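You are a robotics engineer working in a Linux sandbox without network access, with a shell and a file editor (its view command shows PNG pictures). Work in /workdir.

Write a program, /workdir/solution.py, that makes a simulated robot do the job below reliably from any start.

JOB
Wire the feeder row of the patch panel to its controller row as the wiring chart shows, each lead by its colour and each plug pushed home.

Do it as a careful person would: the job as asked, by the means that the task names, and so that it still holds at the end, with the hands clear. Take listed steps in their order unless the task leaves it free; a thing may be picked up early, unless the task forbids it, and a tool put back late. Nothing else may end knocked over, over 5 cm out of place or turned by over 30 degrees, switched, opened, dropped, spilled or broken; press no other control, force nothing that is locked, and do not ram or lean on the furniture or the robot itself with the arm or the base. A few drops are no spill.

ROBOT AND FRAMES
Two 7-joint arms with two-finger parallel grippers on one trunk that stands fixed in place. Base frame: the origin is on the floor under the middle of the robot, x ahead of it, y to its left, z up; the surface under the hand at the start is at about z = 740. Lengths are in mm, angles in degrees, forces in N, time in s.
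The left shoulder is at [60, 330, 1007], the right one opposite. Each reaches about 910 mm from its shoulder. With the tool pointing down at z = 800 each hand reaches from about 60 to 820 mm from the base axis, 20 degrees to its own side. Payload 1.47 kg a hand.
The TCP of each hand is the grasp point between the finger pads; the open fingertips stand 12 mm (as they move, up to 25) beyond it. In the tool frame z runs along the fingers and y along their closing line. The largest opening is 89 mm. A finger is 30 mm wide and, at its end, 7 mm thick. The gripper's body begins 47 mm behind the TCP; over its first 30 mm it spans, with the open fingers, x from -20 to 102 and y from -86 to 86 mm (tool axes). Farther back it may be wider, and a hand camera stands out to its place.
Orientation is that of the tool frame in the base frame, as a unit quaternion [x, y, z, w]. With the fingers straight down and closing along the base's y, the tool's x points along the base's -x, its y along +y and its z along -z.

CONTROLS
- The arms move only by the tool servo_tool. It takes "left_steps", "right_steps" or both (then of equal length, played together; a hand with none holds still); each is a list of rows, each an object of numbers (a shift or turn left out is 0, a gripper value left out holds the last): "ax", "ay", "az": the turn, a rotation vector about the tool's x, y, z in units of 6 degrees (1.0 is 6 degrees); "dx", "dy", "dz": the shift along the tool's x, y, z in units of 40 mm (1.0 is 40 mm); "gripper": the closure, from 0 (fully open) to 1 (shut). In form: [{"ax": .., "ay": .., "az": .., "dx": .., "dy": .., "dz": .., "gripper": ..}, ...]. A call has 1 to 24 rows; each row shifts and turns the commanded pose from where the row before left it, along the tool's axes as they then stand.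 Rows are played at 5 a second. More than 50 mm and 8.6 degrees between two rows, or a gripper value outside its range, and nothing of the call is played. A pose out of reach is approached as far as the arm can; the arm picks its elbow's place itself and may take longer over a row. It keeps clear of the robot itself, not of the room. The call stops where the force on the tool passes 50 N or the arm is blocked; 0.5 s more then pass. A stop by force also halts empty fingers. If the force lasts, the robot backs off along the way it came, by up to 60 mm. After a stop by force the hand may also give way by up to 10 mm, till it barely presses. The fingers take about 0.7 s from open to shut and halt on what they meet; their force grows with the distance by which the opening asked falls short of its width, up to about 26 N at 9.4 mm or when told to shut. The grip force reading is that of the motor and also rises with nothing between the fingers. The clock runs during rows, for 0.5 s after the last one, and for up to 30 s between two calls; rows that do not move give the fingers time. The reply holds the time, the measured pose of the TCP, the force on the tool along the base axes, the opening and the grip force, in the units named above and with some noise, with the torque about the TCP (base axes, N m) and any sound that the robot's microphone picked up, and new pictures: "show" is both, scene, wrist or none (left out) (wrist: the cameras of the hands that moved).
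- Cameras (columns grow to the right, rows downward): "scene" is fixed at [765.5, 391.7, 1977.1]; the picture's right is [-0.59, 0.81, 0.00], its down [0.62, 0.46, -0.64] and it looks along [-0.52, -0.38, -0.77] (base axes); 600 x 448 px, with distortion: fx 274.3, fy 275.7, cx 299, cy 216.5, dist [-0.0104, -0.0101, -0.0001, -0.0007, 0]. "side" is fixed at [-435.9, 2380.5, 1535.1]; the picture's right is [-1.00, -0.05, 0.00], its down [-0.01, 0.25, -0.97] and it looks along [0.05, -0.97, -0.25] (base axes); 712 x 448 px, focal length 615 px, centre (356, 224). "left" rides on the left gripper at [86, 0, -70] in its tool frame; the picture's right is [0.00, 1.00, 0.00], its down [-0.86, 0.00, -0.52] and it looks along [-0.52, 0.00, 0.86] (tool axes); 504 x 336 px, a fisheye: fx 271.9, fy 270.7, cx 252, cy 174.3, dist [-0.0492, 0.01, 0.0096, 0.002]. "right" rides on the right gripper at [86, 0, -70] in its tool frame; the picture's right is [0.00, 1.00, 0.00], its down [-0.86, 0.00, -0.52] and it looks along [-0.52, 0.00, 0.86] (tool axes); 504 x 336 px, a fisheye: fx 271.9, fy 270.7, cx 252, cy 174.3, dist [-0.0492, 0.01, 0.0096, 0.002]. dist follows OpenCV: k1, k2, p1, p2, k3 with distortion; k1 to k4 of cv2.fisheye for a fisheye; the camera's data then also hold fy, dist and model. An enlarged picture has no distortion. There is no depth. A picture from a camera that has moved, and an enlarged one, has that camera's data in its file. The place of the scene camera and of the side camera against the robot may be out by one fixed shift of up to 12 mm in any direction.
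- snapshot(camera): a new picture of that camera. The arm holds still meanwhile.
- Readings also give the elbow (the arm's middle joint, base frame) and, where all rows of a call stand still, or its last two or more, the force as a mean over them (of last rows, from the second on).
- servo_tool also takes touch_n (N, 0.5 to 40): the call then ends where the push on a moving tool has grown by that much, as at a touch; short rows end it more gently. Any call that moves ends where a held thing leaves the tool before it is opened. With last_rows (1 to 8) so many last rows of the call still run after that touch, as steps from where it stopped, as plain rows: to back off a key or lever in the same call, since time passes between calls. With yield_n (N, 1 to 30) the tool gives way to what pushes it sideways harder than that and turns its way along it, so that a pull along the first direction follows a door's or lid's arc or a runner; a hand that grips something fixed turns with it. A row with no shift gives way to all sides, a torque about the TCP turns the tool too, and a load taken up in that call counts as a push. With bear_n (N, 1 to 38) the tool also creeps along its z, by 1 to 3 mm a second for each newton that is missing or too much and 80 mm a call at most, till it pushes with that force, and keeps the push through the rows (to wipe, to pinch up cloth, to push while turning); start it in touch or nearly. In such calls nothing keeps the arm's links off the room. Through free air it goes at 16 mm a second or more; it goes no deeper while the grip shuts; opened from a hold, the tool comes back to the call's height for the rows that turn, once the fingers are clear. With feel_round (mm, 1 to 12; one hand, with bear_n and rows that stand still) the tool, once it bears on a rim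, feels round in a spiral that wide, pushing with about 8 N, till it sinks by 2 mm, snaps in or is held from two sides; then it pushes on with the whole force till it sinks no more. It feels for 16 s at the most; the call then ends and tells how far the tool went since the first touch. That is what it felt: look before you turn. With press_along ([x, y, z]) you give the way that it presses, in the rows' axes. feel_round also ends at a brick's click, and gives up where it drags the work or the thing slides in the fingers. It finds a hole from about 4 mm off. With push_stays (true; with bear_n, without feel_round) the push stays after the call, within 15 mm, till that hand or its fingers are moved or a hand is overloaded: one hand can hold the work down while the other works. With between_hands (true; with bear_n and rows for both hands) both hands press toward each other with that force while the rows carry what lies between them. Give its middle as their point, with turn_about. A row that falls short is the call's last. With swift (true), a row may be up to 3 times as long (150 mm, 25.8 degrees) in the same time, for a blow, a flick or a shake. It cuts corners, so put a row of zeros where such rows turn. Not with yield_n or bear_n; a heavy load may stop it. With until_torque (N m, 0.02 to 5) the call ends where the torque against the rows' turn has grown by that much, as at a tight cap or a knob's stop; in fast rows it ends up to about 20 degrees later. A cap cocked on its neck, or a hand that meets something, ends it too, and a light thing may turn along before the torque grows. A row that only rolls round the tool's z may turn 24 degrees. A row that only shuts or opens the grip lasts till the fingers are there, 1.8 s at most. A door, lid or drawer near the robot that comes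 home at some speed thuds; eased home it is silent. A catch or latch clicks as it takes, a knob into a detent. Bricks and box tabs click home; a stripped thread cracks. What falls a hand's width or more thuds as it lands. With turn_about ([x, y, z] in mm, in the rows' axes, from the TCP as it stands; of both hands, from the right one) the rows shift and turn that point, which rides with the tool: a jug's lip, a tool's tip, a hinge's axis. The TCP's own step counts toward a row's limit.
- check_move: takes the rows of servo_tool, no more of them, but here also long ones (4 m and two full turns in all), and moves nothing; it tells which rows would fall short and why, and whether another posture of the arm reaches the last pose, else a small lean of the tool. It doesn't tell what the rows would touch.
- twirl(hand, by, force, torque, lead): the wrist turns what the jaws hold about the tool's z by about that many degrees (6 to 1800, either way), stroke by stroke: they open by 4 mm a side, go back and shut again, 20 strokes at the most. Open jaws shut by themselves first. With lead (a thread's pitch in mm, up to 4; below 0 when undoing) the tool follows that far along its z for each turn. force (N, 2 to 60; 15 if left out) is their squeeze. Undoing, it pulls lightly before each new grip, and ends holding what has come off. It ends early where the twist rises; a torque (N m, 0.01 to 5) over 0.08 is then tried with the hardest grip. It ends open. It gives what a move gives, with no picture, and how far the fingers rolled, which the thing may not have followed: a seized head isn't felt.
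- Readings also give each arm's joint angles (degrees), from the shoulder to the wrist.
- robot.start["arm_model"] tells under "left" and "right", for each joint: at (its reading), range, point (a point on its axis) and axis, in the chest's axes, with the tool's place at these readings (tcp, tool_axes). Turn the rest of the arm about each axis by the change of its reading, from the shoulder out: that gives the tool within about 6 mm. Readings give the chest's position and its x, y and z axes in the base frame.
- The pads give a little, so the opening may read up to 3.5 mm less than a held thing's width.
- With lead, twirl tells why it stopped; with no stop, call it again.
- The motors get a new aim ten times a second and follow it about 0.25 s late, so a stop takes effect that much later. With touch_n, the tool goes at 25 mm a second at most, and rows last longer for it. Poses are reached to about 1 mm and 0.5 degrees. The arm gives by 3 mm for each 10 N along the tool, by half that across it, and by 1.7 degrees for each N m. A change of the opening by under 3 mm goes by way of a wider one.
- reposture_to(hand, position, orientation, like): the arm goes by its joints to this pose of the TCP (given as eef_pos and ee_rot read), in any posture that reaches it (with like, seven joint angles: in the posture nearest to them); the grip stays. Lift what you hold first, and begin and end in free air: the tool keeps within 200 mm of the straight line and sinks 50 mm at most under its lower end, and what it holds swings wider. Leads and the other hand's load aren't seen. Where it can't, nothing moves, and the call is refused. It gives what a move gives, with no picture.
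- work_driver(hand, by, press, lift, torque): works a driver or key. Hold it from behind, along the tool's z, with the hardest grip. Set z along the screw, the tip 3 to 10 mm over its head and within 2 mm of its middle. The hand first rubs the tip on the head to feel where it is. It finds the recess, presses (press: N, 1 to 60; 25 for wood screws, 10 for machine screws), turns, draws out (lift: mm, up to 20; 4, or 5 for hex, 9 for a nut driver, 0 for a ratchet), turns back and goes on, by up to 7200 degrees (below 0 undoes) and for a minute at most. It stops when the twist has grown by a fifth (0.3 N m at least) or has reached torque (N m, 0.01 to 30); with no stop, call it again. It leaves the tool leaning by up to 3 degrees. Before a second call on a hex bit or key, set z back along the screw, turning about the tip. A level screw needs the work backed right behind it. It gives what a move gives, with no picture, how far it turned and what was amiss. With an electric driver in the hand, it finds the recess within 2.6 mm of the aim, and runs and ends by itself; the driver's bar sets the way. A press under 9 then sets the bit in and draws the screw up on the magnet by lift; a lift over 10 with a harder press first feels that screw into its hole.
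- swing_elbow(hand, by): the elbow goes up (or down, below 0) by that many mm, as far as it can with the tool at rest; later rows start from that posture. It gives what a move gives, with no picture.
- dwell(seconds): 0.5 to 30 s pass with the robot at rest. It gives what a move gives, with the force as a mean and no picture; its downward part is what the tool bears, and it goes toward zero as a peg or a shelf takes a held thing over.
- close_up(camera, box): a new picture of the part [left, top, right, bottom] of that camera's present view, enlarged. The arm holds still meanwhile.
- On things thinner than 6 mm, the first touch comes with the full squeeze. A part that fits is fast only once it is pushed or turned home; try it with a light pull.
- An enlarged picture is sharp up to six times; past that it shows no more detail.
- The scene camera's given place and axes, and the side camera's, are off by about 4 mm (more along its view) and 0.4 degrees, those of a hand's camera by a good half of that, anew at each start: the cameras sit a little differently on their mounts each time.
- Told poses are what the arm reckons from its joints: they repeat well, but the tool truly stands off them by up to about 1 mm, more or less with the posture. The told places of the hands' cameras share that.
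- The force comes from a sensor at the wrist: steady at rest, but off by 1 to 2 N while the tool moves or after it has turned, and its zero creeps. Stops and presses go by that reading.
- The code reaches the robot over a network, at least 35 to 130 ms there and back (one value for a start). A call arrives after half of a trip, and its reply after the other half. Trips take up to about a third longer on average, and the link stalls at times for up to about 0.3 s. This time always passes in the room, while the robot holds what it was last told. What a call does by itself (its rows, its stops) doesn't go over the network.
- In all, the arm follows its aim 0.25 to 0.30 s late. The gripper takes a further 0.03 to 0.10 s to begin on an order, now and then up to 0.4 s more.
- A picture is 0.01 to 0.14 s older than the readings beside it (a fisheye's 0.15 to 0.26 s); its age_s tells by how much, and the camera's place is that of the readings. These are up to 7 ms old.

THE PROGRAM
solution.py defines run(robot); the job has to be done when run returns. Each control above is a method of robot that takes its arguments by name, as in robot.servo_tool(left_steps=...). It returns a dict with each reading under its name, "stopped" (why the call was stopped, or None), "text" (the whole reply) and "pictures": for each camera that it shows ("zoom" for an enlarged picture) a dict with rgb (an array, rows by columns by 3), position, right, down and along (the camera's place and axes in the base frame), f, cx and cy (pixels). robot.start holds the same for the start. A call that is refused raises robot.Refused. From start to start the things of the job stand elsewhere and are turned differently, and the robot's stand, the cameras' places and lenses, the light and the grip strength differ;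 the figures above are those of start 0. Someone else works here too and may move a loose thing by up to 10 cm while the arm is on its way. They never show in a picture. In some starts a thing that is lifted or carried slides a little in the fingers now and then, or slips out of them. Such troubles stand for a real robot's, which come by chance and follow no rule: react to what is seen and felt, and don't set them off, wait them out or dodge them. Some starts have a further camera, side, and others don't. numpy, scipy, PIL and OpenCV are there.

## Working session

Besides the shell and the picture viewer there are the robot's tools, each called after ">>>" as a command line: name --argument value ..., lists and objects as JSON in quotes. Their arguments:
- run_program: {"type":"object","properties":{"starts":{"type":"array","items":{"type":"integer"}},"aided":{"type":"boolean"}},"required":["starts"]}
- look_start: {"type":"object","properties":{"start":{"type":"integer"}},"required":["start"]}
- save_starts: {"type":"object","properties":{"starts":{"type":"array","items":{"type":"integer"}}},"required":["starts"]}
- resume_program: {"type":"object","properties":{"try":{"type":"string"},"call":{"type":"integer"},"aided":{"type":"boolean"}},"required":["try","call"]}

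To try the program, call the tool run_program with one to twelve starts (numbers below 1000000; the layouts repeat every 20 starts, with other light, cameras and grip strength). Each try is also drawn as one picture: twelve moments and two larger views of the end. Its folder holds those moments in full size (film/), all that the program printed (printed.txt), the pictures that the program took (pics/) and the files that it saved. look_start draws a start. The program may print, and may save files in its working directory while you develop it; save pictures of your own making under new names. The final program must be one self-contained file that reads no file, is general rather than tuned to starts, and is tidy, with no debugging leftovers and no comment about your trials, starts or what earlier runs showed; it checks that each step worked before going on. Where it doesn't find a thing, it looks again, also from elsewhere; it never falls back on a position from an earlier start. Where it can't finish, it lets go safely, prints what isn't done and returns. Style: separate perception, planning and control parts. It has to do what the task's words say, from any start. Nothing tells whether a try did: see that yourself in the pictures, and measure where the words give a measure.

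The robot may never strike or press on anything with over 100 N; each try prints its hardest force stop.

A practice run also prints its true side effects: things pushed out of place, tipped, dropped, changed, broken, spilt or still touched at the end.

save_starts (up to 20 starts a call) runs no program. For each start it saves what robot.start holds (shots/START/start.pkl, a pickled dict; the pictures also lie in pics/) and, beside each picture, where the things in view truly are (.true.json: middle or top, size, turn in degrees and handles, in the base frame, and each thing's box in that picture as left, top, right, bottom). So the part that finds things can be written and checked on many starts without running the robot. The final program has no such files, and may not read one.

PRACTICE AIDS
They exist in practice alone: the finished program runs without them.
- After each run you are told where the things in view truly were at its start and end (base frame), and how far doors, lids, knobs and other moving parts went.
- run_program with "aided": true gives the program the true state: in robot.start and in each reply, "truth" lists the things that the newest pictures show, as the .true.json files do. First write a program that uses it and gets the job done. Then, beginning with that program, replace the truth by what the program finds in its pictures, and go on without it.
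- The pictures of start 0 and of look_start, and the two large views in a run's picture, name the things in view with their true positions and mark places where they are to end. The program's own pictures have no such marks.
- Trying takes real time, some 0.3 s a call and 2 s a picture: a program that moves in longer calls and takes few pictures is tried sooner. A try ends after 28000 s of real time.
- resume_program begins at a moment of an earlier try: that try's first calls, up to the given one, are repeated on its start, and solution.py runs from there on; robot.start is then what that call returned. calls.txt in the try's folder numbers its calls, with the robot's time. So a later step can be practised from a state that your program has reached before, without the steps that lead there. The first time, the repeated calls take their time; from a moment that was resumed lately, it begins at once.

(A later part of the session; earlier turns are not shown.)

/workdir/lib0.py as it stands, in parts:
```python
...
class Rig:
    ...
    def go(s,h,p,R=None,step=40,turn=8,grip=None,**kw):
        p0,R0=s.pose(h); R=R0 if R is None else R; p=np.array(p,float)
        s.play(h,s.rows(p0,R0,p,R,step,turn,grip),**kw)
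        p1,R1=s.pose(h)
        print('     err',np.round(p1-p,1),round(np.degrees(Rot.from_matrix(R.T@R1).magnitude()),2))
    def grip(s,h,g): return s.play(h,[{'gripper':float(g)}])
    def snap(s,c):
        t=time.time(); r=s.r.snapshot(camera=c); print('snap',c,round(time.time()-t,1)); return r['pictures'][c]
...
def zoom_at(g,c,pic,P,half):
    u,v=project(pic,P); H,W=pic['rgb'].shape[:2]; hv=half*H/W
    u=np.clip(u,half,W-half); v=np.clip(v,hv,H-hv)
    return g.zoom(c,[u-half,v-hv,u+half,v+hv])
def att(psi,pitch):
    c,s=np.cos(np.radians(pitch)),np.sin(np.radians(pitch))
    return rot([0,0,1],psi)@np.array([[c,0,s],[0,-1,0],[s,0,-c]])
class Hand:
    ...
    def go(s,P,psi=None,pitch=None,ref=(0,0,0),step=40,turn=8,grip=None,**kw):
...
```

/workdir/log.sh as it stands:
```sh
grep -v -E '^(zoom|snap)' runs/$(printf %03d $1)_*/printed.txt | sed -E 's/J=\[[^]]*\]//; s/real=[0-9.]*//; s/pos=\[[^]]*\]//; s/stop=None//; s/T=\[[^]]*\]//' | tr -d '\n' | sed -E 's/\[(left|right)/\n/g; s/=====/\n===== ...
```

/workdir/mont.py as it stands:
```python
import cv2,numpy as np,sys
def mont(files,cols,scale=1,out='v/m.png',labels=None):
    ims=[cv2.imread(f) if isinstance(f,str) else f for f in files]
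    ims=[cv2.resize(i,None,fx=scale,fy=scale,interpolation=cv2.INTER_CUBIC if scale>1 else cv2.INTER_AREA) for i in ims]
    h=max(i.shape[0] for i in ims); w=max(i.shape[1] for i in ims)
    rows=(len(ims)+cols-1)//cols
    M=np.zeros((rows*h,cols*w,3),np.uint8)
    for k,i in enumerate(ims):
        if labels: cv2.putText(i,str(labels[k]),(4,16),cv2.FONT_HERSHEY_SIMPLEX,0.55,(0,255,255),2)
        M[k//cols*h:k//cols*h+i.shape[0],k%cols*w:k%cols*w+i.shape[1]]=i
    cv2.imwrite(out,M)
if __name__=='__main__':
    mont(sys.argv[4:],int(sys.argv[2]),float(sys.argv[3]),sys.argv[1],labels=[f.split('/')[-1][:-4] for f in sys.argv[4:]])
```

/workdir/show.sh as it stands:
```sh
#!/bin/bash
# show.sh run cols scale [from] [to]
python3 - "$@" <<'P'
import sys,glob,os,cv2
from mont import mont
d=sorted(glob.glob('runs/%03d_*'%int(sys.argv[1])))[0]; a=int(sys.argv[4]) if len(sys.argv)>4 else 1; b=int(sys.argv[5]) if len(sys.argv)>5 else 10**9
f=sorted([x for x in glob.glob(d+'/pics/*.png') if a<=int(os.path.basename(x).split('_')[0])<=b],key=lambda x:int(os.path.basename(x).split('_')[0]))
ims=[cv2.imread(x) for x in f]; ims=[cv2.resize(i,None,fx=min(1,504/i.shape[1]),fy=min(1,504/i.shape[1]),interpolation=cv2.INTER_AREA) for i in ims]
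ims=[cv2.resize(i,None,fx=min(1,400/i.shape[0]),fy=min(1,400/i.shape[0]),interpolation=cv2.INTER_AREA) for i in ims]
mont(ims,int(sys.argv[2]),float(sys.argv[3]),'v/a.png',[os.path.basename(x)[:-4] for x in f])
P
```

```bash
cd /workdir; ./log.sh 6 300; ./show.sh 6 7 0.6
```

```text
===== 0 1.1
 n=1 t=27.2 ]  F=[-1.5, 0.3, 0.3]  op=14.0 g=26.0       tip [356.32 246.59 782.6 ]
 n=1 t=28.0 ]  F=[-1.5, 0.1, 0.1]  op=14.0 g=25.7       tip [356.32 246.59 782.5 ]
 n=1 t=28.9 ]  F=[-1.6, 0.2, 0.4]  op=14.0 g=25.9       tip [356.92 247.49 781.6 ]
 n=1 t=29.7 ]  F=[-2.4, -0.4, 3.6]  op=14.0 g=26.0       tip [357.04 247.02 780.56]
 n=1 t=30.6 ]  F=[-2.5, -1.3, 1.8]  op=14.0 g=26.2       tip [356.48 246.12 777.54]
 n=1 t=31.4 ]  F=[-3.0, -3.1, 3.3]  op=14.0 g=25.6       tip [356.74 246.11 776.71]
 n=1 t=32.3 ]  F=[-1.9, -2.2, 3.0]  op=14.0 g=26.0       tip [356.37 246.36 774.66]
 n=1 t=33.1 ]  F=[-3.1, -3.3, 3.8]  op=14.0 g=26.2       tip [356.44 245.91 772.31]
 n=1 t=33.9 ]  F=[-3.4, -3.3, 6.4]  op=14.0 g=25.6       tip [356.45 246.12 771.13]
 n=1 t=34.7 ]  F=[-4.1, -3.3, 8.6]  op=14.0 g=25.7       tip [356.4  246.17 770.21]
 n=1 t=35.5 ]  F=[-4.6, -3.3, 8.2]  op=14.0 g=25.9       tip [356.7  246.07 767.91]
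 n=1 t=36.4 ]  F=[-3.5, -2.2, 8.5]  op=14.0 g=26.1       ['heard: snap']     tip [356.59 246.05 766.57]
 n=1 t=37.2 ]  F=[-5.3, -2.6, 13.4]  op=14.0 g=25.9       tip [356.83 245.97 765.62]
 n=2 t=38.3 ]  F=[-1.4, -2.4, 0.6]  op=14.0 g=25.9       tip [357.01 245.86 765.66]
 n=2 t=39.3 ]  F=[0.8, -3.3, -8.2]  op=14.0 g=25.9       tip [356.65 245.98 766.83]
 n=2 t=40.4 ]  F=[-2.2, -2.5, -3.5]  op=14.0 g=25.9       tip [356.56 246.27 771.14]
 n=2 t=41.4 ]  F=[-1.6, -1.5, -0.4]  op=14.0 g=25.7       ['heard: pop']     tip [356.46 245.87 777.34]
 n=2 t=42.4 ]  F=[-1.6, 0.0, 0.2]  op=14.0 g=25.9       tip [356.55 247.09 781.31]
 n=2 t=43.4 ]  F=[-1.5, 0.2, 0.1]  op=14.0 g=26.0       tip [357.01 247.56 785.66]
===== 0 0.7
 n=1 t=44.3 ]  F=[-1.6, 0.2, 0.2]  op=14.0 g=25.9       tip [356.62 245.69 782.1 ]
 n=1 t=45.1 ]  F=[-1.7, 0.3, 0.3]  op=14.0 g=25.8       tip [356.22 246.69 783.3 ]
 n=1 t=45.9 ]  F=[-1.9, 0.3, 0.0]  op=14.0 g=26.0       tip [356.22 246.79 781.3 ]
 n=1 t=46.7 ]  F=[-1.4, -0.1, 1.0]  op=14.0 g=25.8       tip [356.22 246.49 780.4 ]
 n=1 t=47.8 ]  F=[-0.7, -2.0, 1.6]  op=14.0 g=26.8       tip [356.38 246.04 778.12]
 n=1 t=48.6 ]  F=[-0.4, -2.4, 2.9]  op=14.0 g=25.7       tip [356.47 246.14 776.82]
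 n=1 t=49.4 ]  F=[-0.6, -2.3, 2.9]  op=14.0 g=26.0       tip [356.47 245.94 774.52]
 n=1 t=50.2 ]  F=[-0.9, -2.3, 3.6]  op=14.0 g=26.0       tip [356.47 245.94 772.42]
 n=1 t=51.1 ]  F=[-1.3, -2.1, 6.1]  op=14.0 g=25.7       tip [356.39 246.16 771.35]
 n=1 t=51.9 ]  F=[-1.8, -2.0, 8.9]  op=14.0 g=26.1       tip [356.4  246.12 770.45]
 n=1 t=52.7 ]  F=[-2.4, -1.7, 11.3]  op=14.0 g=25.5       tip [356.52 245.95 769.68]
 n=1 t=53.5 ]  F=[-2.1, -1.9, 8.4]  op=14.0 g=26.2       ['heard: snap']     tip [356.32 246.15 766.98]
 n=1 t=54.4 ]  F=[-2.8, -1.6, 12.5]  op=14.0 g=26.1       tip [356.65 246.04 765.69]
 n=1 t=55.2 ]  F=[-3.7, -1.4, 17.5]  op=14.0 g=25.7       tip [356.77 245.9  765.59]
 n=2 t=56.3 ]  F=[-0.6, -3.5, 5.9]  op=14.0 g=25.8       tip [356.9  245.7  765.51]
 n=2 t=57.3 ]  F=[1.3, -2.8, -5.0]  op=14.0 g=26.0       tip [356.88 245.73 765.68]
 n=2 t=58.4 ]  F=[2.7, -3.4, -9.5]  op=14.0 g=25.7       tip [356.35 246.26 768.49]
 n=2 t=59.4 ]  F=[-0.4, -2.8, -3.2]  op=14.0 g=25.3       tip [356.38 246.14 773.92]
 n=2 t=60.4 ]  F=[0.0, -2.6, -0.6]  op=14.0 g=25.5       ['heard: pop']     tip [355.95 246.44 778.71]
 n=2 t=61.4 ]  F=[-1.5, 0.0, 0.0]  op=14.0 g=25.7       tip [356.05 246.99 783.61]
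===== 0 0.0
 n=1 t=62.3 ]  F=[-1.5, 0.0, 0.1]  op=14.0 g=25.8       tip [356.65 245.69 782.31]
 n=1 t=63.1 ]  F=[-1.7, 0.1, 0.2]  op=14.0 g=26.1       tip [356.65 245.89 783.31]
 n=1 t=63.9 ]  F=[-1.5, 0.3, 0.3]  op=14.0 g=25.8       tip [356.85 245.99 781.21]
 n=1 t=64.7 ]  F=[-1.6, 0.4, 0.9]  op=14.0 g=26.4       tip [356.85 245.89 780.01]
 n=1 t=65.6 ]  F=[-2.2, 0.7, 0.7]  op=14.0 g=26.0       tip [356.33 246.3  778.02]
 n=1 t=66.5 ]  F=[-2.1, 0.6, 2.9]  op=14.0 g=25.7       tip [356.43 246.4  776.82]
 n=1 t=67.3 ]  F=[-2.0, 0.7, 3.1]  op=14.0 g=26.3       tip [356.33 246.1  774.32]
 n=1 t=68.1 ]  F=[-2.0, 0.4, 2.9]  op=14.0 g=25.5       tip [356.33 246.   772.72]
 n=1 t=69.0 ]  F=[-2.4, 0.3, 5.5]  op=14.0 g=25.6       tip [356.44 245.82 771.26]
 n=1 t=69.8 ]  F=[-3.0, 0.4, 7.6]  op=14.0 g=25.7       tip [356.28 246.14 770.5 ]
 n=1 t=70.6 ]  F=[-3.8, 0.7, 11.1]  op=14.0 g=25.9       tip [356.4  246.18 769.56]
 n=1 t=71.4 ]  F=[-3.2, 0.7, 8.5]  op=14.0 g=25.7       ['heard: snap']     tip [356.27 246.08 766.75]
 n=1 t=72.2 ]  F=[-4.0, 0.9, 12.9]  op=14.0 g=26.2       tip [356.67 245.8  765.39]
 n=1 t=73.1 ]  F=[-4.7, 0.6, 15.8]  op=14.0 g=26.1       tip [356.81 245.72 765.34]
 n=2 t=74.2 ]  F=[-2.4, -0.9, 6.7]  op=14.0 g=25.5       tip [357.05 245.53 765.25]
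 n=2 t=75.2 ]  F=[0.8, -2.0, -5.2]  op=14.0 g=25.8       tip [356.98 245.53 765.38]
 n=2 t=76.2 ]  F=[0.9, -0.7, -7.6]  op=14.0 g=25.8       tip [356.88 245.68 768.84]
 n=2 t=77.3 ]  F=[-0.6, -0.4, -2.6]  op=14.0 g=26.0       tip [356.81 245.74 774.63]
 n=2 t=78.3 ]  F=[-1.4, 0.2, 0.4]  op=14.0 g=26.2       ['heard: pop']     tip [356.61 245.86 779.86]
 n=2 t=79.3 ]  F=[-1.3, 0.1, 0.2]  op=14.0 g=25.7       tip [356.71 245.76 783.26]
===== feel
 n=1 t=80.2 ]  F=[-1.6, 0.0, 0.3]  op=14.0 g=26.3       tip [359.02 246.29 782.9 ]
 n=1 t=81.0 ]  F=[-1.4, 0.1, 0.3]  op=14.0 g=26.1       tip [358.82 246.39 782.8 ]
 n=5 t=94.3 ]  F=[-1.8, -0.3, -0.1]  op=14.0 g=26.1  stop=stopped in row 5 (left hand): it sank and bears again, or is held from two sides; the commanded pose is now the measured one     ['the left tool went since the first touch: [-0.4, -0.5, -6.7]', 'heard: snap', 'stopped in row 5 (left hand): it
```

View /workdir/v/a.png

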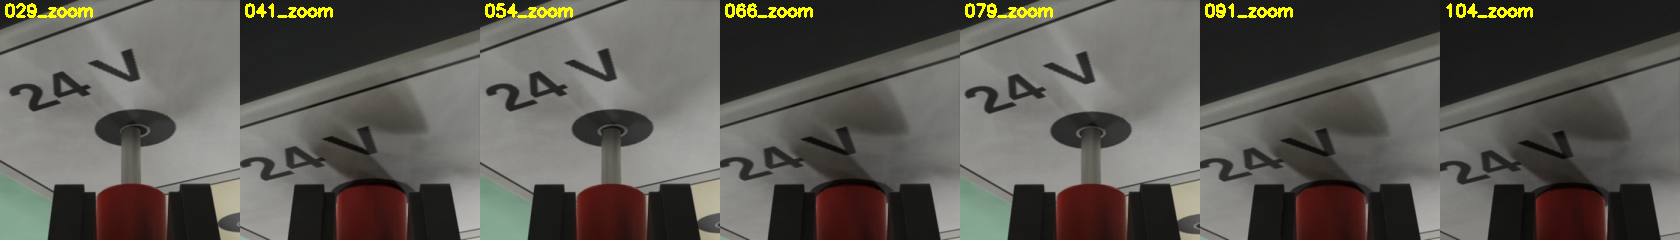

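```bash
cd /workdir; tail -3 runs/006_start0/calls.txt; cat > body.py <<'E'
def run(robot):
    g=Rig(robot); side=dict(position=[-435.9, 2380.5, 1535.1],right=[-0.9987, -0.0517, 0.0],down=[-0.0128, 0.2479, -0.9687],along=[0.0501, -0.9674, -0.2482],f=615.4,cx=356.,cy=224.,rgb=np.zeros((448,712,3)))
    L=Hand(g,'left')
    g.grip('left',0.7)
    L.go(L.p-L.R[:,2]*60,step=15)
    zoom_at(g,'side',side,[380,244,830],50)
    L.go(L.p+[0,0,100],step=30)
    zoom_at(g,'side',side,[380,244,830],50)
    L.go([400,200,950],0,0)
    g.snap('left')
    L.go([430,200,870],-45,0)
    g.snap('left')
    L.go([430,200,870],-90,30)
    g.snap('left')
E
cat lib0.py body.py > solution.py
```

```text
85 81.0 s servo_tool
86 94.3 s servo_tool
87 94.3 s close_up
```

>>> resume_program --try "006_start0" --call 86

```text
start 0: the program ran to its end; ended at 96 s after 11 calls; force stops 0; side effects: none; picture: runs/007_start0/film.png
truly, at the start (base frame, mm): red lead middle [511.0, -37.0, 743.0]; red plug middle [489.0, -123.0, 747.0], turned 153.0 degrees; red plug middle [454.0, -104.0, 747.0], turned 153.0 degrees; blue lead middle [397.0, 375.0, 743.0]; blue plug middle [333.0, 346.0, 747.0], turned 100.0 degrees; blue plug middle [326.0, 385.0, 747.0], turned 100.0 degrees; yellow lead middle [607.0, -57.0, 743.0]; yellow plug middle [577.0, -134.0, 747.0], turned 145.0 degrees; yellow plug middle [544.0, -111.0, 747.0], turned 145.0 degrees; green lead middle [439.0, 330.0, 743.0]; green plug middle [433.0, 418.0, 747.0], turned -9.0 degrees; green plug middle [473.0, 412.0, 747.0], turned -9.0 degrees; white lead middle [532.0, 254.0, 744.0]; white plug middle [524.0, 167.0, 747.0], turned 163.0 degrees; white plug middle [486.0, 178.0, 747.0], turned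 162.0 degrees; orange lead middle [363.0, -167.0, 743.0]
truly, at the end (base frame, mm): red lead middle [377.0, 287.0, 794.0]; red plug middle [427.0, 208.0, 749.0], turned -153.0 degrees; red plug middle [358.0, 245.0, 791.0], turned -130.0 degrees; blue lead middle [397.0, 375.0, 743.0]; blue plug middle [333.0, 346.0, 747.0], turned 100.0 degrees; blue plug middle [326.0, 385.0, 747.0], turned 100.0 degrees; yellow lead middle [607.0, -57.0, 743.0]; yellow plug middle [577.0, -134.0, 747.0], turned 145.0 degrees; yellow plug middle [544.0, -111.0, 747.0], turned 145.0 degrees; green lead middle [439.0, 330.0, 743.0]; green plug middle [433.0, 418.0, 747.0], turned -9.0 degrees; green plug middle [473.0, 412.0, 747.0], turned -9.0 degrees; white lead middle [532.0, 254.0, 744.0]; white plug middle [524.0, 167.0, 747.0], turned 163.0 degrees; white plug middle [486.0, 178.0, 747.0], turned 162.0 degrees; orange lead middle [363.0, -167.0, 743.0]
[left n=1 t=86.8 real=1.6] pos=[375.8, 235.8, 812.1] F=[-1.2, 0.1, 0.7] T=[0.06, -0.16, -0.04] op=26.8 g=0.1 J=[-12.5, 16.9, 33.2, 126.6, -12.9, 73.0, 0.2] stop=None
[left n=5 t=88.5 real=1.1] pos=[405.2, 220.0, 862.6] F=[-1.2, 0.2, 0.2] T=[0.06, -0.13, -0.03] op=26.8 g=0.2 J=[-10.7, 16.9, 33.6, 116.8, -11.9, 82.8, 0.1] stop=None
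     ref at [405.2 220.  862.6] err [ 0.6 -0.4  0.2] 0.25
zoom side 1.4
[left n=4 t=90.0 real=1.1] pos=[405.4, 220.1, 962.1] F=[-1.7, 0.2, 0.2] T=[0.06, -0.19, -0.05] op=26.8 g=0.1 J=[-11.2, 8.5, 34.0, 108.8, -7.7, 97.0, -4.2] stop=None
     ref at [405.4 220.1 962.1] err [ 0.8 -0.3 -0.3] 0.19
zoom side 1.0
[left n=6 t=91.9 real=1.5] pos=[401.0, 200.2, 949.6] F=[-3.0, 0.3, 0.6] T=[0.07, -0.4, 0.01] op=26.8 g=0.0 J=[-12.9, -22.1, 31.1, 138.6, 12.8, 61.6, 10.0] stop=None
     ref at [401.  200.2 949.6] err [ 1.   0.2 -0.4] 0.36
snap left 1.9
[left n=6 t=93.8 real=1.3] pos=[430.9, 199.5, 870.1] F=[-2.5, 0.2, 0.7] T=[0.05, -0.34, 0.01] op=26.8 g=0.0 J=[-8.7, -6.9, 27.9, 141.0, 4.7, 45.5, -29.5] stop=None
     ref at [430.9 199.5 870.1] err [ 0.9 -0.5  0.1] 0.31
snap left 2.3
[left n=7 t=95.9 real=1.4] pos=[431.1, 199.7, 870.4] F=[-2.9, 0.1, 0.2] T=[0.07, -0.35, 0.23] op=26.8 g=0.1 J=[0.5, -6.6, 5.9, 144.7, 43.7, 47.4, -115.6] stop=None
     ref at [431.1 199.7 870.4] err [ 1.1 -0.3  0.4] 0.19
snap left 1.2
```

```bash
cd /workdir; ./show.sh 7 3 1
```

```text
(no output)
```

View /workdir/v/a.png

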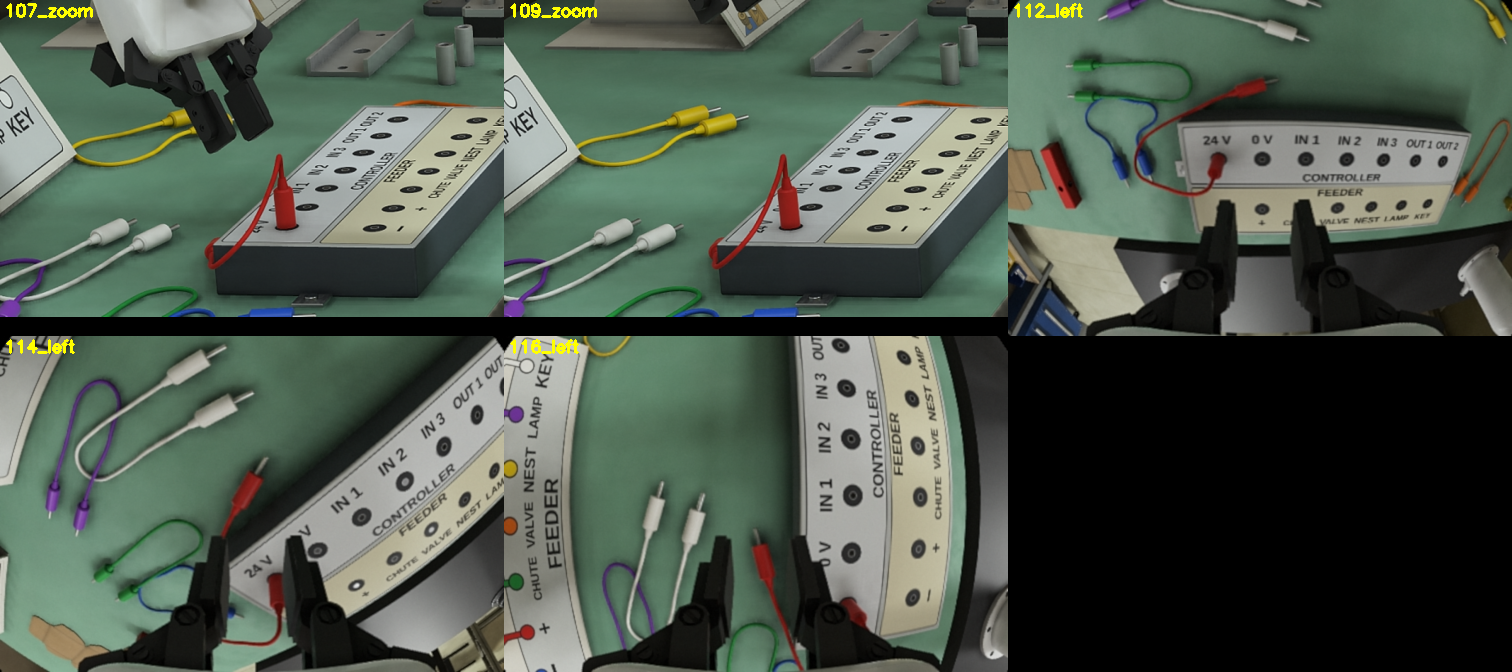

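```bash
cd /workdir; cat > body.py <<'E'
def plugs(l,name):
    t=l.get('truth'); t=t['things'] if isinstance(t,dict) else t
    return [x for x in t if x['name']==name]
def run(robot):
    t0=time.time(); print('T0',t0)
    g=Rig(robot); side=robot.start['pictures']['side']
    L=Hand(g,'left'); R=Hand(g,'right')
    pl=max(plugs(robot.start,'red plug'),key=lambda x:x['centre'][0]); c=np.array(pl['centre'])
    psi=(pl['yaw']+90)%180-180
    L.go([480,330,1000],90,0)
    R.go([400,-200,1000],0,0)
    R.go(c+[0,0,80],psi,0,grip=0.7)
    c=c-4*att(psi,0)[:,0]
    R.go([c[0],c[1],766.5],step=15)
    g.grip('right',1)
    R.go([c[0],c[1],880],step=20)
    R.go([480,-20,1000],-90,0,step=20)
    R.go([480,-20,1080],-90,0,step=20)
    L.go([480,130,880],90,-35)
    for i in range(8):
        r=robot.snapshot(camera='left'); print(r['time'] if 'time' in r else '',[(x['centre'],x['yaw'],x['tilt']) for x in plugs(r,'red plug')])
        robot.dwell(seconds=0.5 if i%2==0 else 2.5)
    zoom_at(g,'side',side,[480,0,930],70)
    for z in (1050,1040,1030,1020,1040,1055):
        R.go([480,-20,z],step=4)
        for i in range(2):
            r=robot.snapshot(camera='left'); print(z,[(x['centre'],x['yaw'],x['tilt']) for x in plugs(r,'red plug')])
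            robot.dwell(seconds=0.5)
    g.snap('right')
    print('T1',time.time())
E
cat lib0.py body.py > solution.py
```

```text
(no output)
```

>>> run_program --starts '[0,4,18]' --aided true

```text
start 0: the program ran to its end; ended at 62 s after 57 calls; force stops 0; side effects: patch red lead a is still touched; picture: runs/008_start0/film.png
truly, at the start (base frame, mm): red lead middle [511.0, -37.0, 743.0]; red plug middle [489.0, -123.0, 747.0], turned 153.0 degrees; red plug middle [454.0, -104.0, 747.0], turned 153.0 degrees; blue lead middle [397.0, 375.0, 743.0]; blue plug middle [333.0, 346.0, 747.0], turned 100.0 degrees; blue plug middle [326.0, 385.0, 747.0], turned 100.0 degrees; yellow lead middle [607.0, -57.0, 743.0]; yellow plug middle [577.0, -134.0, 747.0], turned 145.0 degrees; yellow plug middle [544.0, -111.0, 747.0], turned 145.0 degrees; green lead middle [439.0, 330.0, 743.0]; green plug middle [433.0, 418.0, 747.0], turned -9.0 degrees; green plug middle [473.0, 412.0, 747.0], turned -9.0 degrees; white lead middle [532.0, 254.0, 744.0]; white plug middle [524.0, 167.0, 747.0], turned 163.0 degrees; white plug middle [486.0, 178.0, 747.0], turned 162.0 degrees; orange lead middle [363.0, -167.0, 743.0]
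truly, at the end (base frame, mm): red lead middle [487.0, 38.0, 928.0]; red plug middle [481.0, -24.0, 1035.0], turned 180.0 degrees; red plug middle [474.0, 40.0, 781.0], turned 16.0 degrees; blue lead middle [397.0, 375.0, 743.0]; blue plug middle [333.0, 346.0, 747.0], turned 100.0 degrees; blue plug middle [326.0, 385.0, 747.0], turned 100.0 degrees; yellow lead middle [607.0, -57.0, 743.0]; yellow plug middle [577.0, -134.0, 747.0], turned 145.0 degrees; yellow plug middle [544.0, -111.0, 747.0], turned 145.0 degrees; green lead middle [439.0, 330.0, 743.0]; green plug middle [433.0, 418.0, 747.0], turned -9.0 degrees; green plug middle [473.0, 412.0, 747.0], turned -9.0 degrees; white lead middle [532.0, 254.0, 744.0]; white plug middle [525.0, 166.0, 747.0], turned 162.0 degrees; white plug middle [486.0, 178.0, 747.0], turned 163.0 degrees; orange lead middle [363.0, -167.0, 743.0]
0, 37.0, 806.0], 17.0, 6)]
 [([480.0, -24.0, 1060.0], 180.0, 90), ([470.0, 37.0, 806.0], 17.0, 6)]
 [([480.0, -24.0, 1060.0], 180.0, 90), ([470.0, 37.0, 806.0], 17.0, 6)]
zoom side 1.7
[right n=8 t=41.7 real=3.2] pos=[480.2, -20.0, 1050.3] F=[-0.5, -0.8, -0.2] T=[0.12, -0.1, -0.01] op=14.0 g=25.8 J=[18.5, 9.0, 19.8, 92.9, -3.0, 78.6, 128.7] stop=None
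     ref at [ 480.2  -20.  1050.3] err [0.2 0.  0.3] 0.16
1050 [([480.0, -24.0, 1029.0], 180.0, 90), ([472.0, 41.0, 775.0], 17.0, 5)]
1050 [([480.0, -24.0, 1030.0], 180.0, 90), ([472.0, 41.0, 775.0], 17.0, 5)]
[right n=3 t=45.4 real=1.8] pos=[480.2, -19.7, 1040.0] F=[-0.4, -0.8, -0.3] T=[0.14, -0.08, 0.0] op=14.0 g=26.0 J=[18.4, 9.0, 19.7, 94.6, -3.1, 77.0, 128.7] stop=None
     ref at [ 480.2  -19.7 1040. ] err [0.2 0.3 0. ] 0.16
1040 [([480.0, -23.0, 1019.0], 180.0, 90), ([472.0, 41.0, 775.0], 17.0, 5)]
1040 [([480.0, -23.0, 1020.0], 180.0, 90), ([473.0, 43.0, 767.0], 19.0, 7)]
[right n=3 t=48.9 real=1.8] pos=[480.7, -20.1, 1031.2] F=[-0.7, -0.8, -0.1] T=[0.13, -0.13, -0.01] op=14.0 g=26.0 J=[18.4, 9.0, 19.6, 96.0, -3.1, 75.5, 128.6] stop=None
     ref at [ 480.7  -20.1 1031.2] err [ 0.7 -0.1  1.2] 0.16
1030 [([480.0, -24.0, 1010.0], 180.0, 90), ([474.0, 46.0, 767.0], 19.0, 14)]
1030 [([480.0, -24.0, 1011.0], 180.0, 90), ([474.0, 46.0, 767.0], 19.0, 14)]
[right n=3 t=52.4 real=2.2] pos=[480.4, -19.9, 1021.0] F=[-0.5, -0.8, -0.2] T=[0.13, -0.1, -0.01] op=14.0 g=26.0 J=[18.4, 9.1, 19.6, 97.6, -3.1, 73.9, 128.7] stop=None
     ref at [ 480.4  -19.9 1021. ] err [0.4 0.1 1. ] 0.16
1020 [([480.0, -24.0, 1000.0], 180.0, 90), ([476.0, 47.0, 766.0], 19.0, 19)]
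1020 [([480.0, -24.0, 1000.0], 180.0, 90), ([476.0, 47.0, 766.0], 19.0, 19)]
[right n=5 t=56.3 real=2.3] pos=[480.1, -20.2, 1040.7] F=[-0.5, -0.7, -0.5] T=[0.1, -0.09, -0.01] op=14.0 g=25.8 J=[18.5, 8.9, 19.6, 94.6, -3.0, 77.0, 128.6] stop=None
     ref at [ 480.1  -20.2 1040.7] err [ 0.1 -0.2  0.7] 0.0
1040 [([480.0, -24.0, 1020.0], 180.0, 90), ([472.0, 43.0, 767.0], 19.0, 5)]
1040 [([480.0, -24.0, 1020.0], 180.0, 90), ([472.0, 43.0, 767.0], 19.0, 5)]
[right n=4 t=60.0 real=2.0] pos=[480.6, -20.3, 1055.8] F=[-0.6, -0.6, -0.5] T=[0.11, -0.12, 0.0] op=14.0 g=25.9 J=[18.6, 9.1, 19.6, 91.9, -3.0, 79.6, 128.6] stop=None
     ref at [ 480.6  -20.3 1055.8] err [ 0.6 -0.3  0.8] 0.2
1055 [([481.0, -24.0, 1035.0], 180.0, 90), ([474.0, 41.0, 781.0], 17.0, 5)]
1055 [([481.0, -24.0, 1035.0], 180.0, 90), ([474.0, 40.0, 781.0], 16.0, 5)]
snap right 1.6
T1 1797973303.4102035

start 4: the program ran to its end; ended at 66 s after 57 calls; force stops 0; side effects: patch red lead a is still touched; picture: runs/008_start4/film.png
truly, at the start (base frame, mm): red lead middle [591.0, -137.0, 743.0]; red plug middle [574.0, -223.0, 747.0], turned 156.0 degrees; red plug middle [537.0, -207.0, 747.0], turned 156.0 degrees; blue lead middle [472.0, 221.0, 743.0]; blue plug middle [387.0, 244.0, 747.0], turned 58.0 degrees; blue plug middle [408.0, 278.0, 747.0], turned 58.0 degrees; yellow lead middle [722.0, -44.0, 743.0]; yellow plug middle [702.0, -130.0, 747.0], turned 153.0 degrees; yellow plug middle [666.0, -111.0, 747.0], turned 153.0 degrees; green lead middle [603.0, 183.0, 743.0]; green plug middle [543.0, 249.0, 747.0], turned 32.0 degrees; green plug middle [576.0, 266.0, 747.0], turned 30.0 degrees; white lead middle [636.0, 174.0, 744.0]; white plug middle [639.0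, 77.0, 747.0], turned 172.0 degrees; white plug middle [572.0, 113.0, 747.0], turned 153.0 degrees; orange lead middle [541.0, -311.0, 743.0]
truly, at the end (base frame, mm): red lead middle [499.0, 35.0, 929.0]; red plug middle [481.0, -23.0, 1035.0], turned 180.0 degrees; red plug middle [507.0, 31.0, 781.0], turned 21.0 degrees; blue lead middle [472.0, 221.0, 743.0]; blue plug middle [387.0, 244.0, 747.0], turned 58.0 degrees; blue plug middle [408.0, 278.0, 747.0], turned 58.0 degrees; yellow lead middle [722.0, -44.0, 743.0]; yellow plug middle [702.0, -130.0, 747.0], turned 153.0 degrees; yellow plug middle [666.0, -111.0, 747.0], turned 153.0 degrees; green lead middle [603.0, 183.0, 743.0]; green plug middle [543.0, 249.0, 747.0], turned 32.0 degrees; green plug middle [576.0, 266.0, 747.0], turned 30.0 degrees; white lead middle [636.0, 174.0, 744.0]; white plug middle [639.0, 77.0, 747.0], turned 172.0 degrees; white plug middle [572.0, 113.0, 747.0], turned 153.0 degrees; orange lead middle [541.0, -311.0, 743.0]
80.0, 90), ([471.0, 37.0, 807.0], 23.0, 7)]
 [([480.0, -24.0, 1060.0], 180.0, 90), ([471.0, 37.0, 807.0], 23.0, 7)]
 [([480.0, -24.0, 1060.0], 180.0, 90), ([471.0, 37.0, 807.0], 23.0, 7)]
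zoom side 1.9
[right n=8 t=43.3 real=3.4] pos=[480.4, -20.0, 1050.0] F=[-0.2, 0.6, 1.3] T=[-0.09, -0.05, 0.0] op=13.9 g=22.6 J=[48.7, 8.7, -13.4, 93.0, 1.9, 78.6, 125.3] stop=None
     ref at [ 480.4  -20.  1050. ] err [0.4 0.  0. ] 0.2
1050 [([480.0, -23.0, 1029.0], 180.0, 90), ([513.0, 70.0, 804.0], -8.0, 29)]
1050 [([480.0, -23.0, 1029.0], 180.0, 90), ([505.0, 111.0, 791.0], 12.0, 17)]
[right n=3 t=47.1 real=2.8] pos=[480.6, -20.0, 1040.4] F=[-0.2, 0.2, 0.9] T=[-0.04, -0.04, 0.0] op=13.9 g=23.0 J=[48.6, 8.7, -13.3, 94.5, 1.9, 77.0, 125.3] stop=None
     ref at [ 480.6  -20.  1040.4] err [0.6 0.  0.4] 0.2
1040 [([481.0, -23.0, 1020.0], 180.0, 90), ([509.0, 16.0, 767.0], 14.0, 10)]
1040 [([481.0, -23.0, 1020.0], 180.0, 90), ([508.0, 21.0, 767.0], 22.0, 11)]
[right n=3 t=51.0 real=1.7] pos=[480.6, -19.9, 1030.1] F=[0.1, 0.0, 1.2] T=[0.0, 0.01, 0.0] op=13.9 g=23.0 J=[48.6, 8.8, -13.2, 96.1, 1.9, 75.3, 125.3] stop=None
     ref at [ 480.6  -19.9 1030.1] err [0.6 0.1 0.1] 0.2
1030 [([481.0, -23.0, 1009.0], 180.0, 90), ([508.0, 22.0, 767.0], 22.0, 11)]
1030 [([481.0, -23.0, 1010.0], 180.0, 90), ([508.0, 25.0, 766.0], 25.0, 18)]
[right n=3 t=54.9 real=1.8] pos=[480.6, -20.1, 1020.3] F=[0.1, 0.1, 1.1] T=[0.0, 0.0, 0.01] op=13.9 g=22.6 J=[48.5, 8.8, -13.1, 97.6, 1.9, 73.8, 125.2] stop=None
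     ref at [ 480.6  -20.1 1020.3] err [ 0.6 -0.1  0.3] 0.2
1020 [([481.0, -23.0, 1000.0], 180.0, 90), ([508.0, 27.0, 765.0], 24.0, 24)]
1020 [([481.0, -24.0, 1000.0], 180.0, 90), ([508.0, 27.0, 765.0], 24.0, 24)]
[right n=5 t=59.1 real=2.2] pos=[480.3, -20.6, 1040.3] F=[-0.1, 0.4, 1.2] T=[-0.06, -0.02, -0.01] op=13.9 g=23.0 J=[48.4, 8.6, -13.0, 94.7, 1.8, 76.9, 125.3] stop=None
     ref at [ 480.3  -20.6 1040.3] err [ 0.3 -0.6  0.3] 0.2
1040 [([480.0, -24.0, 1020.0], 180.0, 90), ([508.0, 24.0, 767.0], 22.0, 11)]
1040 [([480.0, -24.0, 1019.0], 180.0, 90), ([508.0, 24.0, 767.0], 22.0, 11)]
[right n=4 t=63.1 real=2.9] pos=[480.8, -20.2, 1056.1] F=[0.5, 0.1, 1.0] T=[-0.01, 0.07, 0.0] op=13.9 g=22.7 J=[48.2, 8.8, -13.0, 91.9, 1.8, 79.6, 125.3] stop=None
     ref at [ 480.8  -20.2 1056.1] err [ 0.8 -0.2  1.1] 0.2
1055 [([481.0, -23.0, 1035.0], 180.0, 90), ([507.0, 31.0, 781.0], 20.0, 9)]
1055 [([481.0, -23.0, 1035.0], 180.0, 90), ([507.0, 31.0, 781.0], 21.0, 9)]
snap right 1.4
T1 1797973310.289588

start 18: the program ran to its end; ended at 63 s after 57 calls; force stops 0; side effects: patch red lead a is still touched; picture: runs/008_start18/film.png
truly, at the start (base frame, mm): red lead middle [554.0, -57.0, 743.0]; red plug middle [547.0, -145.0, 747.0], turned 163.0 degrees; red plug middle [509.0, -133.0, 747.0], turned 163.0 degrees; blue lead middle [435.0, 303.0, 743.0]; blue plug middle [349.0, 287.0, 747.0], turned 88.0 degrees; blue plug middle [351.0, 327.0, 747.0], turned 88.0 degrees; yellow lead middle [607.0, -189.0, 743.0]; yellow plug middle [606.0, -277.0, 747.0], turned 166.0 degrees; yellow plug middle [567.0, -268.0, 747.0], turned 166.0 degrees; green lead middle [523.0, 152.0, 743.0]; green plug middle [467.0, 220.0, 747.0], turned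 26.0 degrees; green plug middle [503.0, 238.0, 747.0], turned 26.0 degrees; white lead middle [598.0, 141.0, 743.0]; white plug middle [570.0, 57.0, 747.0], turned 148.0 degrees; white plug middle [536.0, 78.0, 747.0], turned 148.0 degrees; orange lead middle [391.0, -335.0, 743.0]
truly, at the end (base frame, mm): red lead middle [486.0, 37.0, 928.0]; red plug middle [480.0, -25.0, 1034.0], turned -180.0 degrees; red plug middle [474.0, 39.0, 780.0], turned 19.0 degrees; blue lead middle [435.0, 303.0, 743.0]; blue plug middle [349.0, 287.0, 747.0], turned 88.0 degrees; blue plug middle [351.0, 327.0, 747.0], turned 88.0 degrees; yellow lead middle [607.0, -189.0, 743.0]; yellow plug middle [606.0, -277.0, 747.0], turned 166.0 degrees; yellow plug middle [567.0, -268.0, 747.0], turned 166.0 degrees; green lead middle [523.0, 152.0, 743.0]; green plug middle [467.0, 220.0, 747.0], turned 26.0 degrees; green plug middle [503.0, 238.0, 747.0], turned 26.0 degrees; white lead middle [598.0, 141.0, 743.0]; white plug middle [570.0, 57.0, 747.0], turned 148.0 degrees; white plug middle [536.0, 78.0, 747.0], turned 148.0 degrees; orange lead middle [391.0, -335.0, 743.0]
 805.0], 18.0, 6)]
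 [([479.0, -25.0, 1059.0], -180.0, 90), ([476.0, 42.0, 805.0], 18.0, 6)]
 [([479.0, -25.0, 1059.0], -180.0, 90), ([476.0, 42.0, 805.0], 18.0, 6)]
zoom side 1.8
[right n=8 t=42.0 real=3.4] pos=[479.8, -19.8, 1048.9] F=[0.0, 0.3, 0.7] T=[-0.12, -0.05, 0.01] op=14.0 g=26.6 J=[32.8, 8.4, 4.0, 93.4, -0.5, 78.2, 126.8] stop=None
     ref at [ 479.8  -19.8 1048.9] err [-0.2  0.2 -1.1] 0.18
1050 [([479.0, -25.0, 1029.0], -180.0, 90), ([473.0, 40.0, 775.0], 19.0, 6)]
1050 [([479.0, -25.0, 1030.0], -180.0, 90), ([473.0, 40.0, 775.0], 19.0, 6)]
[right n=3 t=45.6 real=1.7] pos=[479.8, -19.6, 1037.6] F=[0.2, 0.3, 0.5] T=[-0.11, -0.02, 0.01] op=14.0 g=26.4 J=[32.7, 8.4, 4.1, 95.1, -0.5, 76.5, 126.8] stop=None
     ref at [ 479.8  -19.6 1037.6] err [-0.2  0.4 -2.4] 0.18
1040 [([479.0, -25.0, 1019.0], -180.0, 90), ([473.0, 41.0, 767.0], 21.0, 9)]
1040 [([479.0, -25.0, 1019.0], -180.0, 90), ([473.0, 41.0, 767.0], 21.0, 9)]
[right n=3 t=49.2 real=1.7] pos=[479.9, -19.1, 1028.2] F=[-0.1, 0.6, 0.5] T=[-0.17, -0.06, 0.0] op=14.0 g=26.0 J=[32.7, 8.5, 4.1, 96.5, -0.5, 74.9, 126.8] stop=None
     ref at [ 479.9  -19.1 1028.2] err [-0.1  0.9 -1.8] 0.18
1030 [([480.0, -25.0, 1009.0], -180.0, 90), ([475.0, 44.0, 766.0], 20.0, 17)]
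1030 [([480.0, -25.0, 1009.0], -180.0, 90), ([475.0, 44.0, 766.0], 20.0, 17)]
[right n=3 t=52.9 real=2.5] pos=[479.0, -19.2, 1018.5] F=[-0.1, 0.3, 0.4] T=[-0.12, -0.06, 0.0] op=14.0 g=25.7 J=[32.7, 8.5, 4.1, 98.2, -0.6, 73.3, 126.8] stop=None
     ref at [ 479.   -19.2 1018.5] err [-1.   0.8 -1.5] 0.18
1020 [([479.0, -24.0, 999.0], -180.0, 90), ([477.0, 46.0, 765.0], 20.0, 22)]
1020 [([479.0, -24.0, 999.0], -180.0, 90), ([477.0, 46.0, 765.0], 20.0, 22)]
[right n=5 t=56.9 real=2.2] pos=[479.6, -19.9, 1038.4] F=[0.0, 0.4, 0.2] T=[-0.12, -0.04, -0.01] op=14.0 g=26.3 J=[32.6, 8.4, 4.1, 95.1, -0.5, 76.5, 126.7] stop=None
     ref at [ 479.6  -19.9 1038.4] err [-0.4  0.1 -1.6] 0.18
1040 [([479.0, -25.0, 1019.0], -180.0, 90), ([473.0, 41.0, 767.0], 21.0, 8)]
1040 [([479.0, -25.0, 1019.0], -180.0, 90), ([473.0, 41.0, 767.0], 21.0, 8)]
[right n=4 t=60.8 real=2.2] pos=[479.9, -19.8, 1053.6] F=[0.1, -0.1, -0.2] T=[-0.07, -0.04, 0.0] op=14.0 g=25.4 J=[32.6, 8.4, 4.2, 92.6, -0.5, 78.9, 126.7] stop=None
     ref at [ 479.9  -19.8 1053.6] err [-0.1  0.2 -1.4] 0.18
1055 [([480.0, -25.0, 1034.0], -180.0, 90), ([474.0, 39.0, 780.0], 19.0, 6)]
1055 [([479.0, -25.0, 1034.0], -180.0, 90), ([474.0, 39.0, 780.0], 19.0, 6)]
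snap right 1.3
T1 1797973309.1963055
```

```bash
cd /workdir; ls runs; for d in runs/008* runs/009* runs/010*; do echo $d; grep -E "^T[01]|\(\[" $d/printed.txt; done
```

```text
002_start0
003_start0
004_start0
005_start0
006_start0
007_start0
008_start0
008_start18
008_start4
runs/008_start0
T0 1797973199.4135756
 [([480.0, -24.0, 1060.0], 180.0, 90), ([448.0, 9.0, 810.0], 22.0, 16)]
 [([480.0, -24.0, 1060.0], 180.0, 90), ([461.0, 25.0, 807.0], 19.0, 10)]
 [([480.0, -24.0, 1060.0], 180.0, 90), ([470.0, 37.0, 806.0], 17.0, 6)]
 [([480.0, -24.0, 1060.0], 180.0, 90), ([470.0, 37.0, 806.0], 17.0, 6)]
 [([480.0, -24.0, 1060.0], 180.0, 90), ([470.0, 37.0, 806.0], 17.0, 6)]
 [([480.0, -24.0, 1060.0], 180.0, 90), ([470.0, 37.0, 806.0], 17.0, 6)]
 [([480.0, -24.0, 1060.0], 180.0, 90), ([470.0, 37.0, 806.0], 17.0, 6)]
 [([480.0, -24.0, 1060.0], 180.0, 90), ([470.0, 37.0, 806.0], 17.0, 6)]
1050 [([480.0, -24.0, 1029.0], 180.0, 90), ([472.0, 41.0, 775.0], 17.0, 5)]
1050 [([480.0, -24.0, 1030.0], 180.0, 90), ([472.0, 41.0, 775.0], 17.0, 5)]
1040 [([480.0, -23.0, 1019.0], 180.0, 90), ([472.0, 41.0, 775.0], 17.0, 5)]
1040 [([480.0, -23.0, 1020.0], 180.0, 90), ([473.0, 43.0, 767.0], 19.0, 7)]
1030 [([480.0, -24.0, 1010.0], 180.0, 90), ([474.0, 46.0, 767.0], 19.0, 14)]
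1030 [([480.0, -24.0, 1011.0], 180.0, 90), ([474.0, 46.0, 767.0], 19.0, 14)]
1020 [([480.0, -24.0, 1000.0], 180.0, 90), ([476.0, 47.0, 766.0], 19.0, 19)]
1020 [([480.0, -24.0, 1000.0], 180.0, 90), ([476.0, 47.0, 766.0], 19.0, 19)]
1040 [([480.0, -24.0, 1020.0], 180.0, 90), ([472.0, 43.0, 767.0], 19.0, 5)]
1040 [([480.0, -24.0, 1020.0], 180.0, 90), ([472.0, 43.0, 767.0], 19.0, 5)]
1055 [([481.0, -24.0, 1035.0], 180.0, 90), ([474.0, 41.0, 781.0], 17.0, 5)]
1055 [([481.0, -24.0, 1035.0], 180.0, 90), ([474.0, 40.0, 781.0], 16.0, 5)]
T1 1797973303.4102035
runs/008_start18
T0 1797973201.4657452
 [([479.0, -25.0, 1059.0], -180.0, 90), ([508.0, 59.0, 808.0], 11.0, 4)]
 [([479.0, -25.0, 1059.0], -180.0, 90), ([494.0, 27.0, 804.0], 14.0, 9)]
 [([479.0, -25.0, 1059.0], -180.0, 90), ([491.0, 81.0, 811.0], 15.0, 5)]
 [([479.0, -25.0, 1059.0], -180.0, 90), ([499.0, 81.0, 811.0], 13.0, 6)]
 [([479.0, -25.0, 1059.0], -180.0, 90), ([477.0, 43.0, 805.0], 18.0, 5)]
 [([479.0, -25.0, 1059.0], -180.0, 90), ([476.0, 42.0, 805.0], 18.0, 6)]
 [([479.0, -25.0, 1059.0], -180.0, 90), ([476.0, 42.0, 805.0], 18.0, 6)]
 [([479.0, -25.0, 1059.0], -180.0, 90), ([476.0, 42.0, 805.0], 18.0, 6)]
1050 [([479.0, -25.0, 1029.0], -180.0, 90), ([473.0, 40.0, 775.0], 19.0, 6)]
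1050 [([479.0, -25.0, 1030.0], -180.0, 90), ([473.0, 40.0, 775.0], 19.0, 6)]
1040 [([479.0, -25.0, 1019.0], -180.0, 90), ([473.0, 41.0, 767.0], 21.0, 9)]
1040 [([479.0, -25.0, 1019.0], -180.0, 90), ([473.0, 41.0, 767.0], 21.0, 9)]
1030 [([480.0, -25.0, 1009.0], -180.0, 90), ([475.0, 44.0, 766.0], 20.0, 17)]
1030 [([480.0, -25.0, 1009.0], -180.0, 90), ([475.0, 44.0, 766.0], 20.0, 17)]
1020 [([479.0, -24.0, 999.0], -180.0, 90), ([477.0, 46.0, 765.0], 20.0, 22)]
1020 [([479.0, -24.0, 999.0], -180.0, 90), ([477.0, 46.0, 765.0], 20.0, 22)]
1040 [([479.0, -25.0, 1019.0], -180.0, 90), ([473.0, 41.0, 767.0], 21.0, 8)]
1040 [([479.0, -25.0, 1019.0], -180.0, 90), ([473.0, 41.0, 767.0], 21.0, 8)]
1055 [([480.0, -25.0, 1034.0], -180.0, 90), ([474.0, 39.0, 780.0], 19.0, 6)]
1055 [([479.0, -25.0, 1034.0], -180.0, 90), ([474.0, 39.0, 780.0], 19.0, 6)]
T1 1797973309.1963055
runs/008_start4
T0 1797973199.4184155
 [([480.0, -24.0, 1060.0], 180.0, 90), ([458.0, 25.0, 808.0], 25.0, 10)]
 [([480.0, -24.0, 1060.0], 180.0, 90), ([468.0, 34.0, 807.0], 23.0, 8)]
 [([480.0, -24.0, 1060.0], 180.0, 90), ([471.0, 37.0, 807.0], 23.0, 7)]
 [([480.0, -24.0, 1060.0], 180.0, 90), ([471.0, 37.0, 807.0], 23.0, 7)]
 [([480.0, -24.0, 1060.0], 180.0, 90), ([471.0, 37.0, 807.0], 23.0, 7)]
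 [([480.0, -24.0, 1060.0], 180.0, 90), ([471.0, 37.0, 807.0], 23.0, 7)]
 [([480.0, -24.0, 1060.0], 180.0, 90), ([471.0, 37.0, 807.0], 23.0, 7)]
 [([480.0, -24.0, 1060.0], 180.0, 90), ([471.0, 37.0, 807.0], 23.0, 7)]
1050 [([480.0, -23.0, 1029.0], 180.0, 90), ([513.0, 70.0, 804.0], -8.0, 29)]
1050 [([480.0, -23.0, 1029.0], 180.0, 90), ([505.0, 111.0, 791.0], 12.0, 17)]
1040 [([481.0, -23.0, 1020.0], 180.0, 90), ([509.0, 16.0, 767.0], 14.0, 10)]
1040 [([481.0, -23.0, 1020.0], 180.0, 90), ([508.0, 21.0, 767.0], 22.0, 11)]
1030 [([481.0, -23.0, 1009.0], 180.0, 90), ([508.0, 22.0, 767.0], 22.0, 11)]
1030 [([481.0, -23.0, 1010.0], 180.0, 90), ([508.0, 25.0, 766.0], 25.0, 18)]
1020 [([481.0, -23.0, 1000.0], 180.0, 90), ([508.0, 27.0, 765.0], 24.0, 24)]
1020 [([481.0, -24.0, 1000.0], 180.0, 90), ([508.0, 27.0, 765.0], 24.0, 24)]
1040 [([480.0, -24.0, 1020.0], 180.0, 90), ([508.0, 24.0, 767.0], 22.0, 11)]
1040 [([480.0, -24.0, 1019.0], 180.0, 90), ([508.0, 24.0, 767.0], 22.0, 11)]
1055 [([481.0, -23.0, 1035.0], 180.0, 90), ([507.0, 31.0, 781.0], 20.0, 9)]
1055 [([481.0, -23.0, 1035.0], 180.0, 90), ([507.0, 31.0, 781.0], 21.0, 9)]
T1 1797973310.289588
runs/009*
runs/010*grep: runs/009*/printed.txt: No such file or directory
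grep: runs/010*/printed.txt: No such file or directory
```

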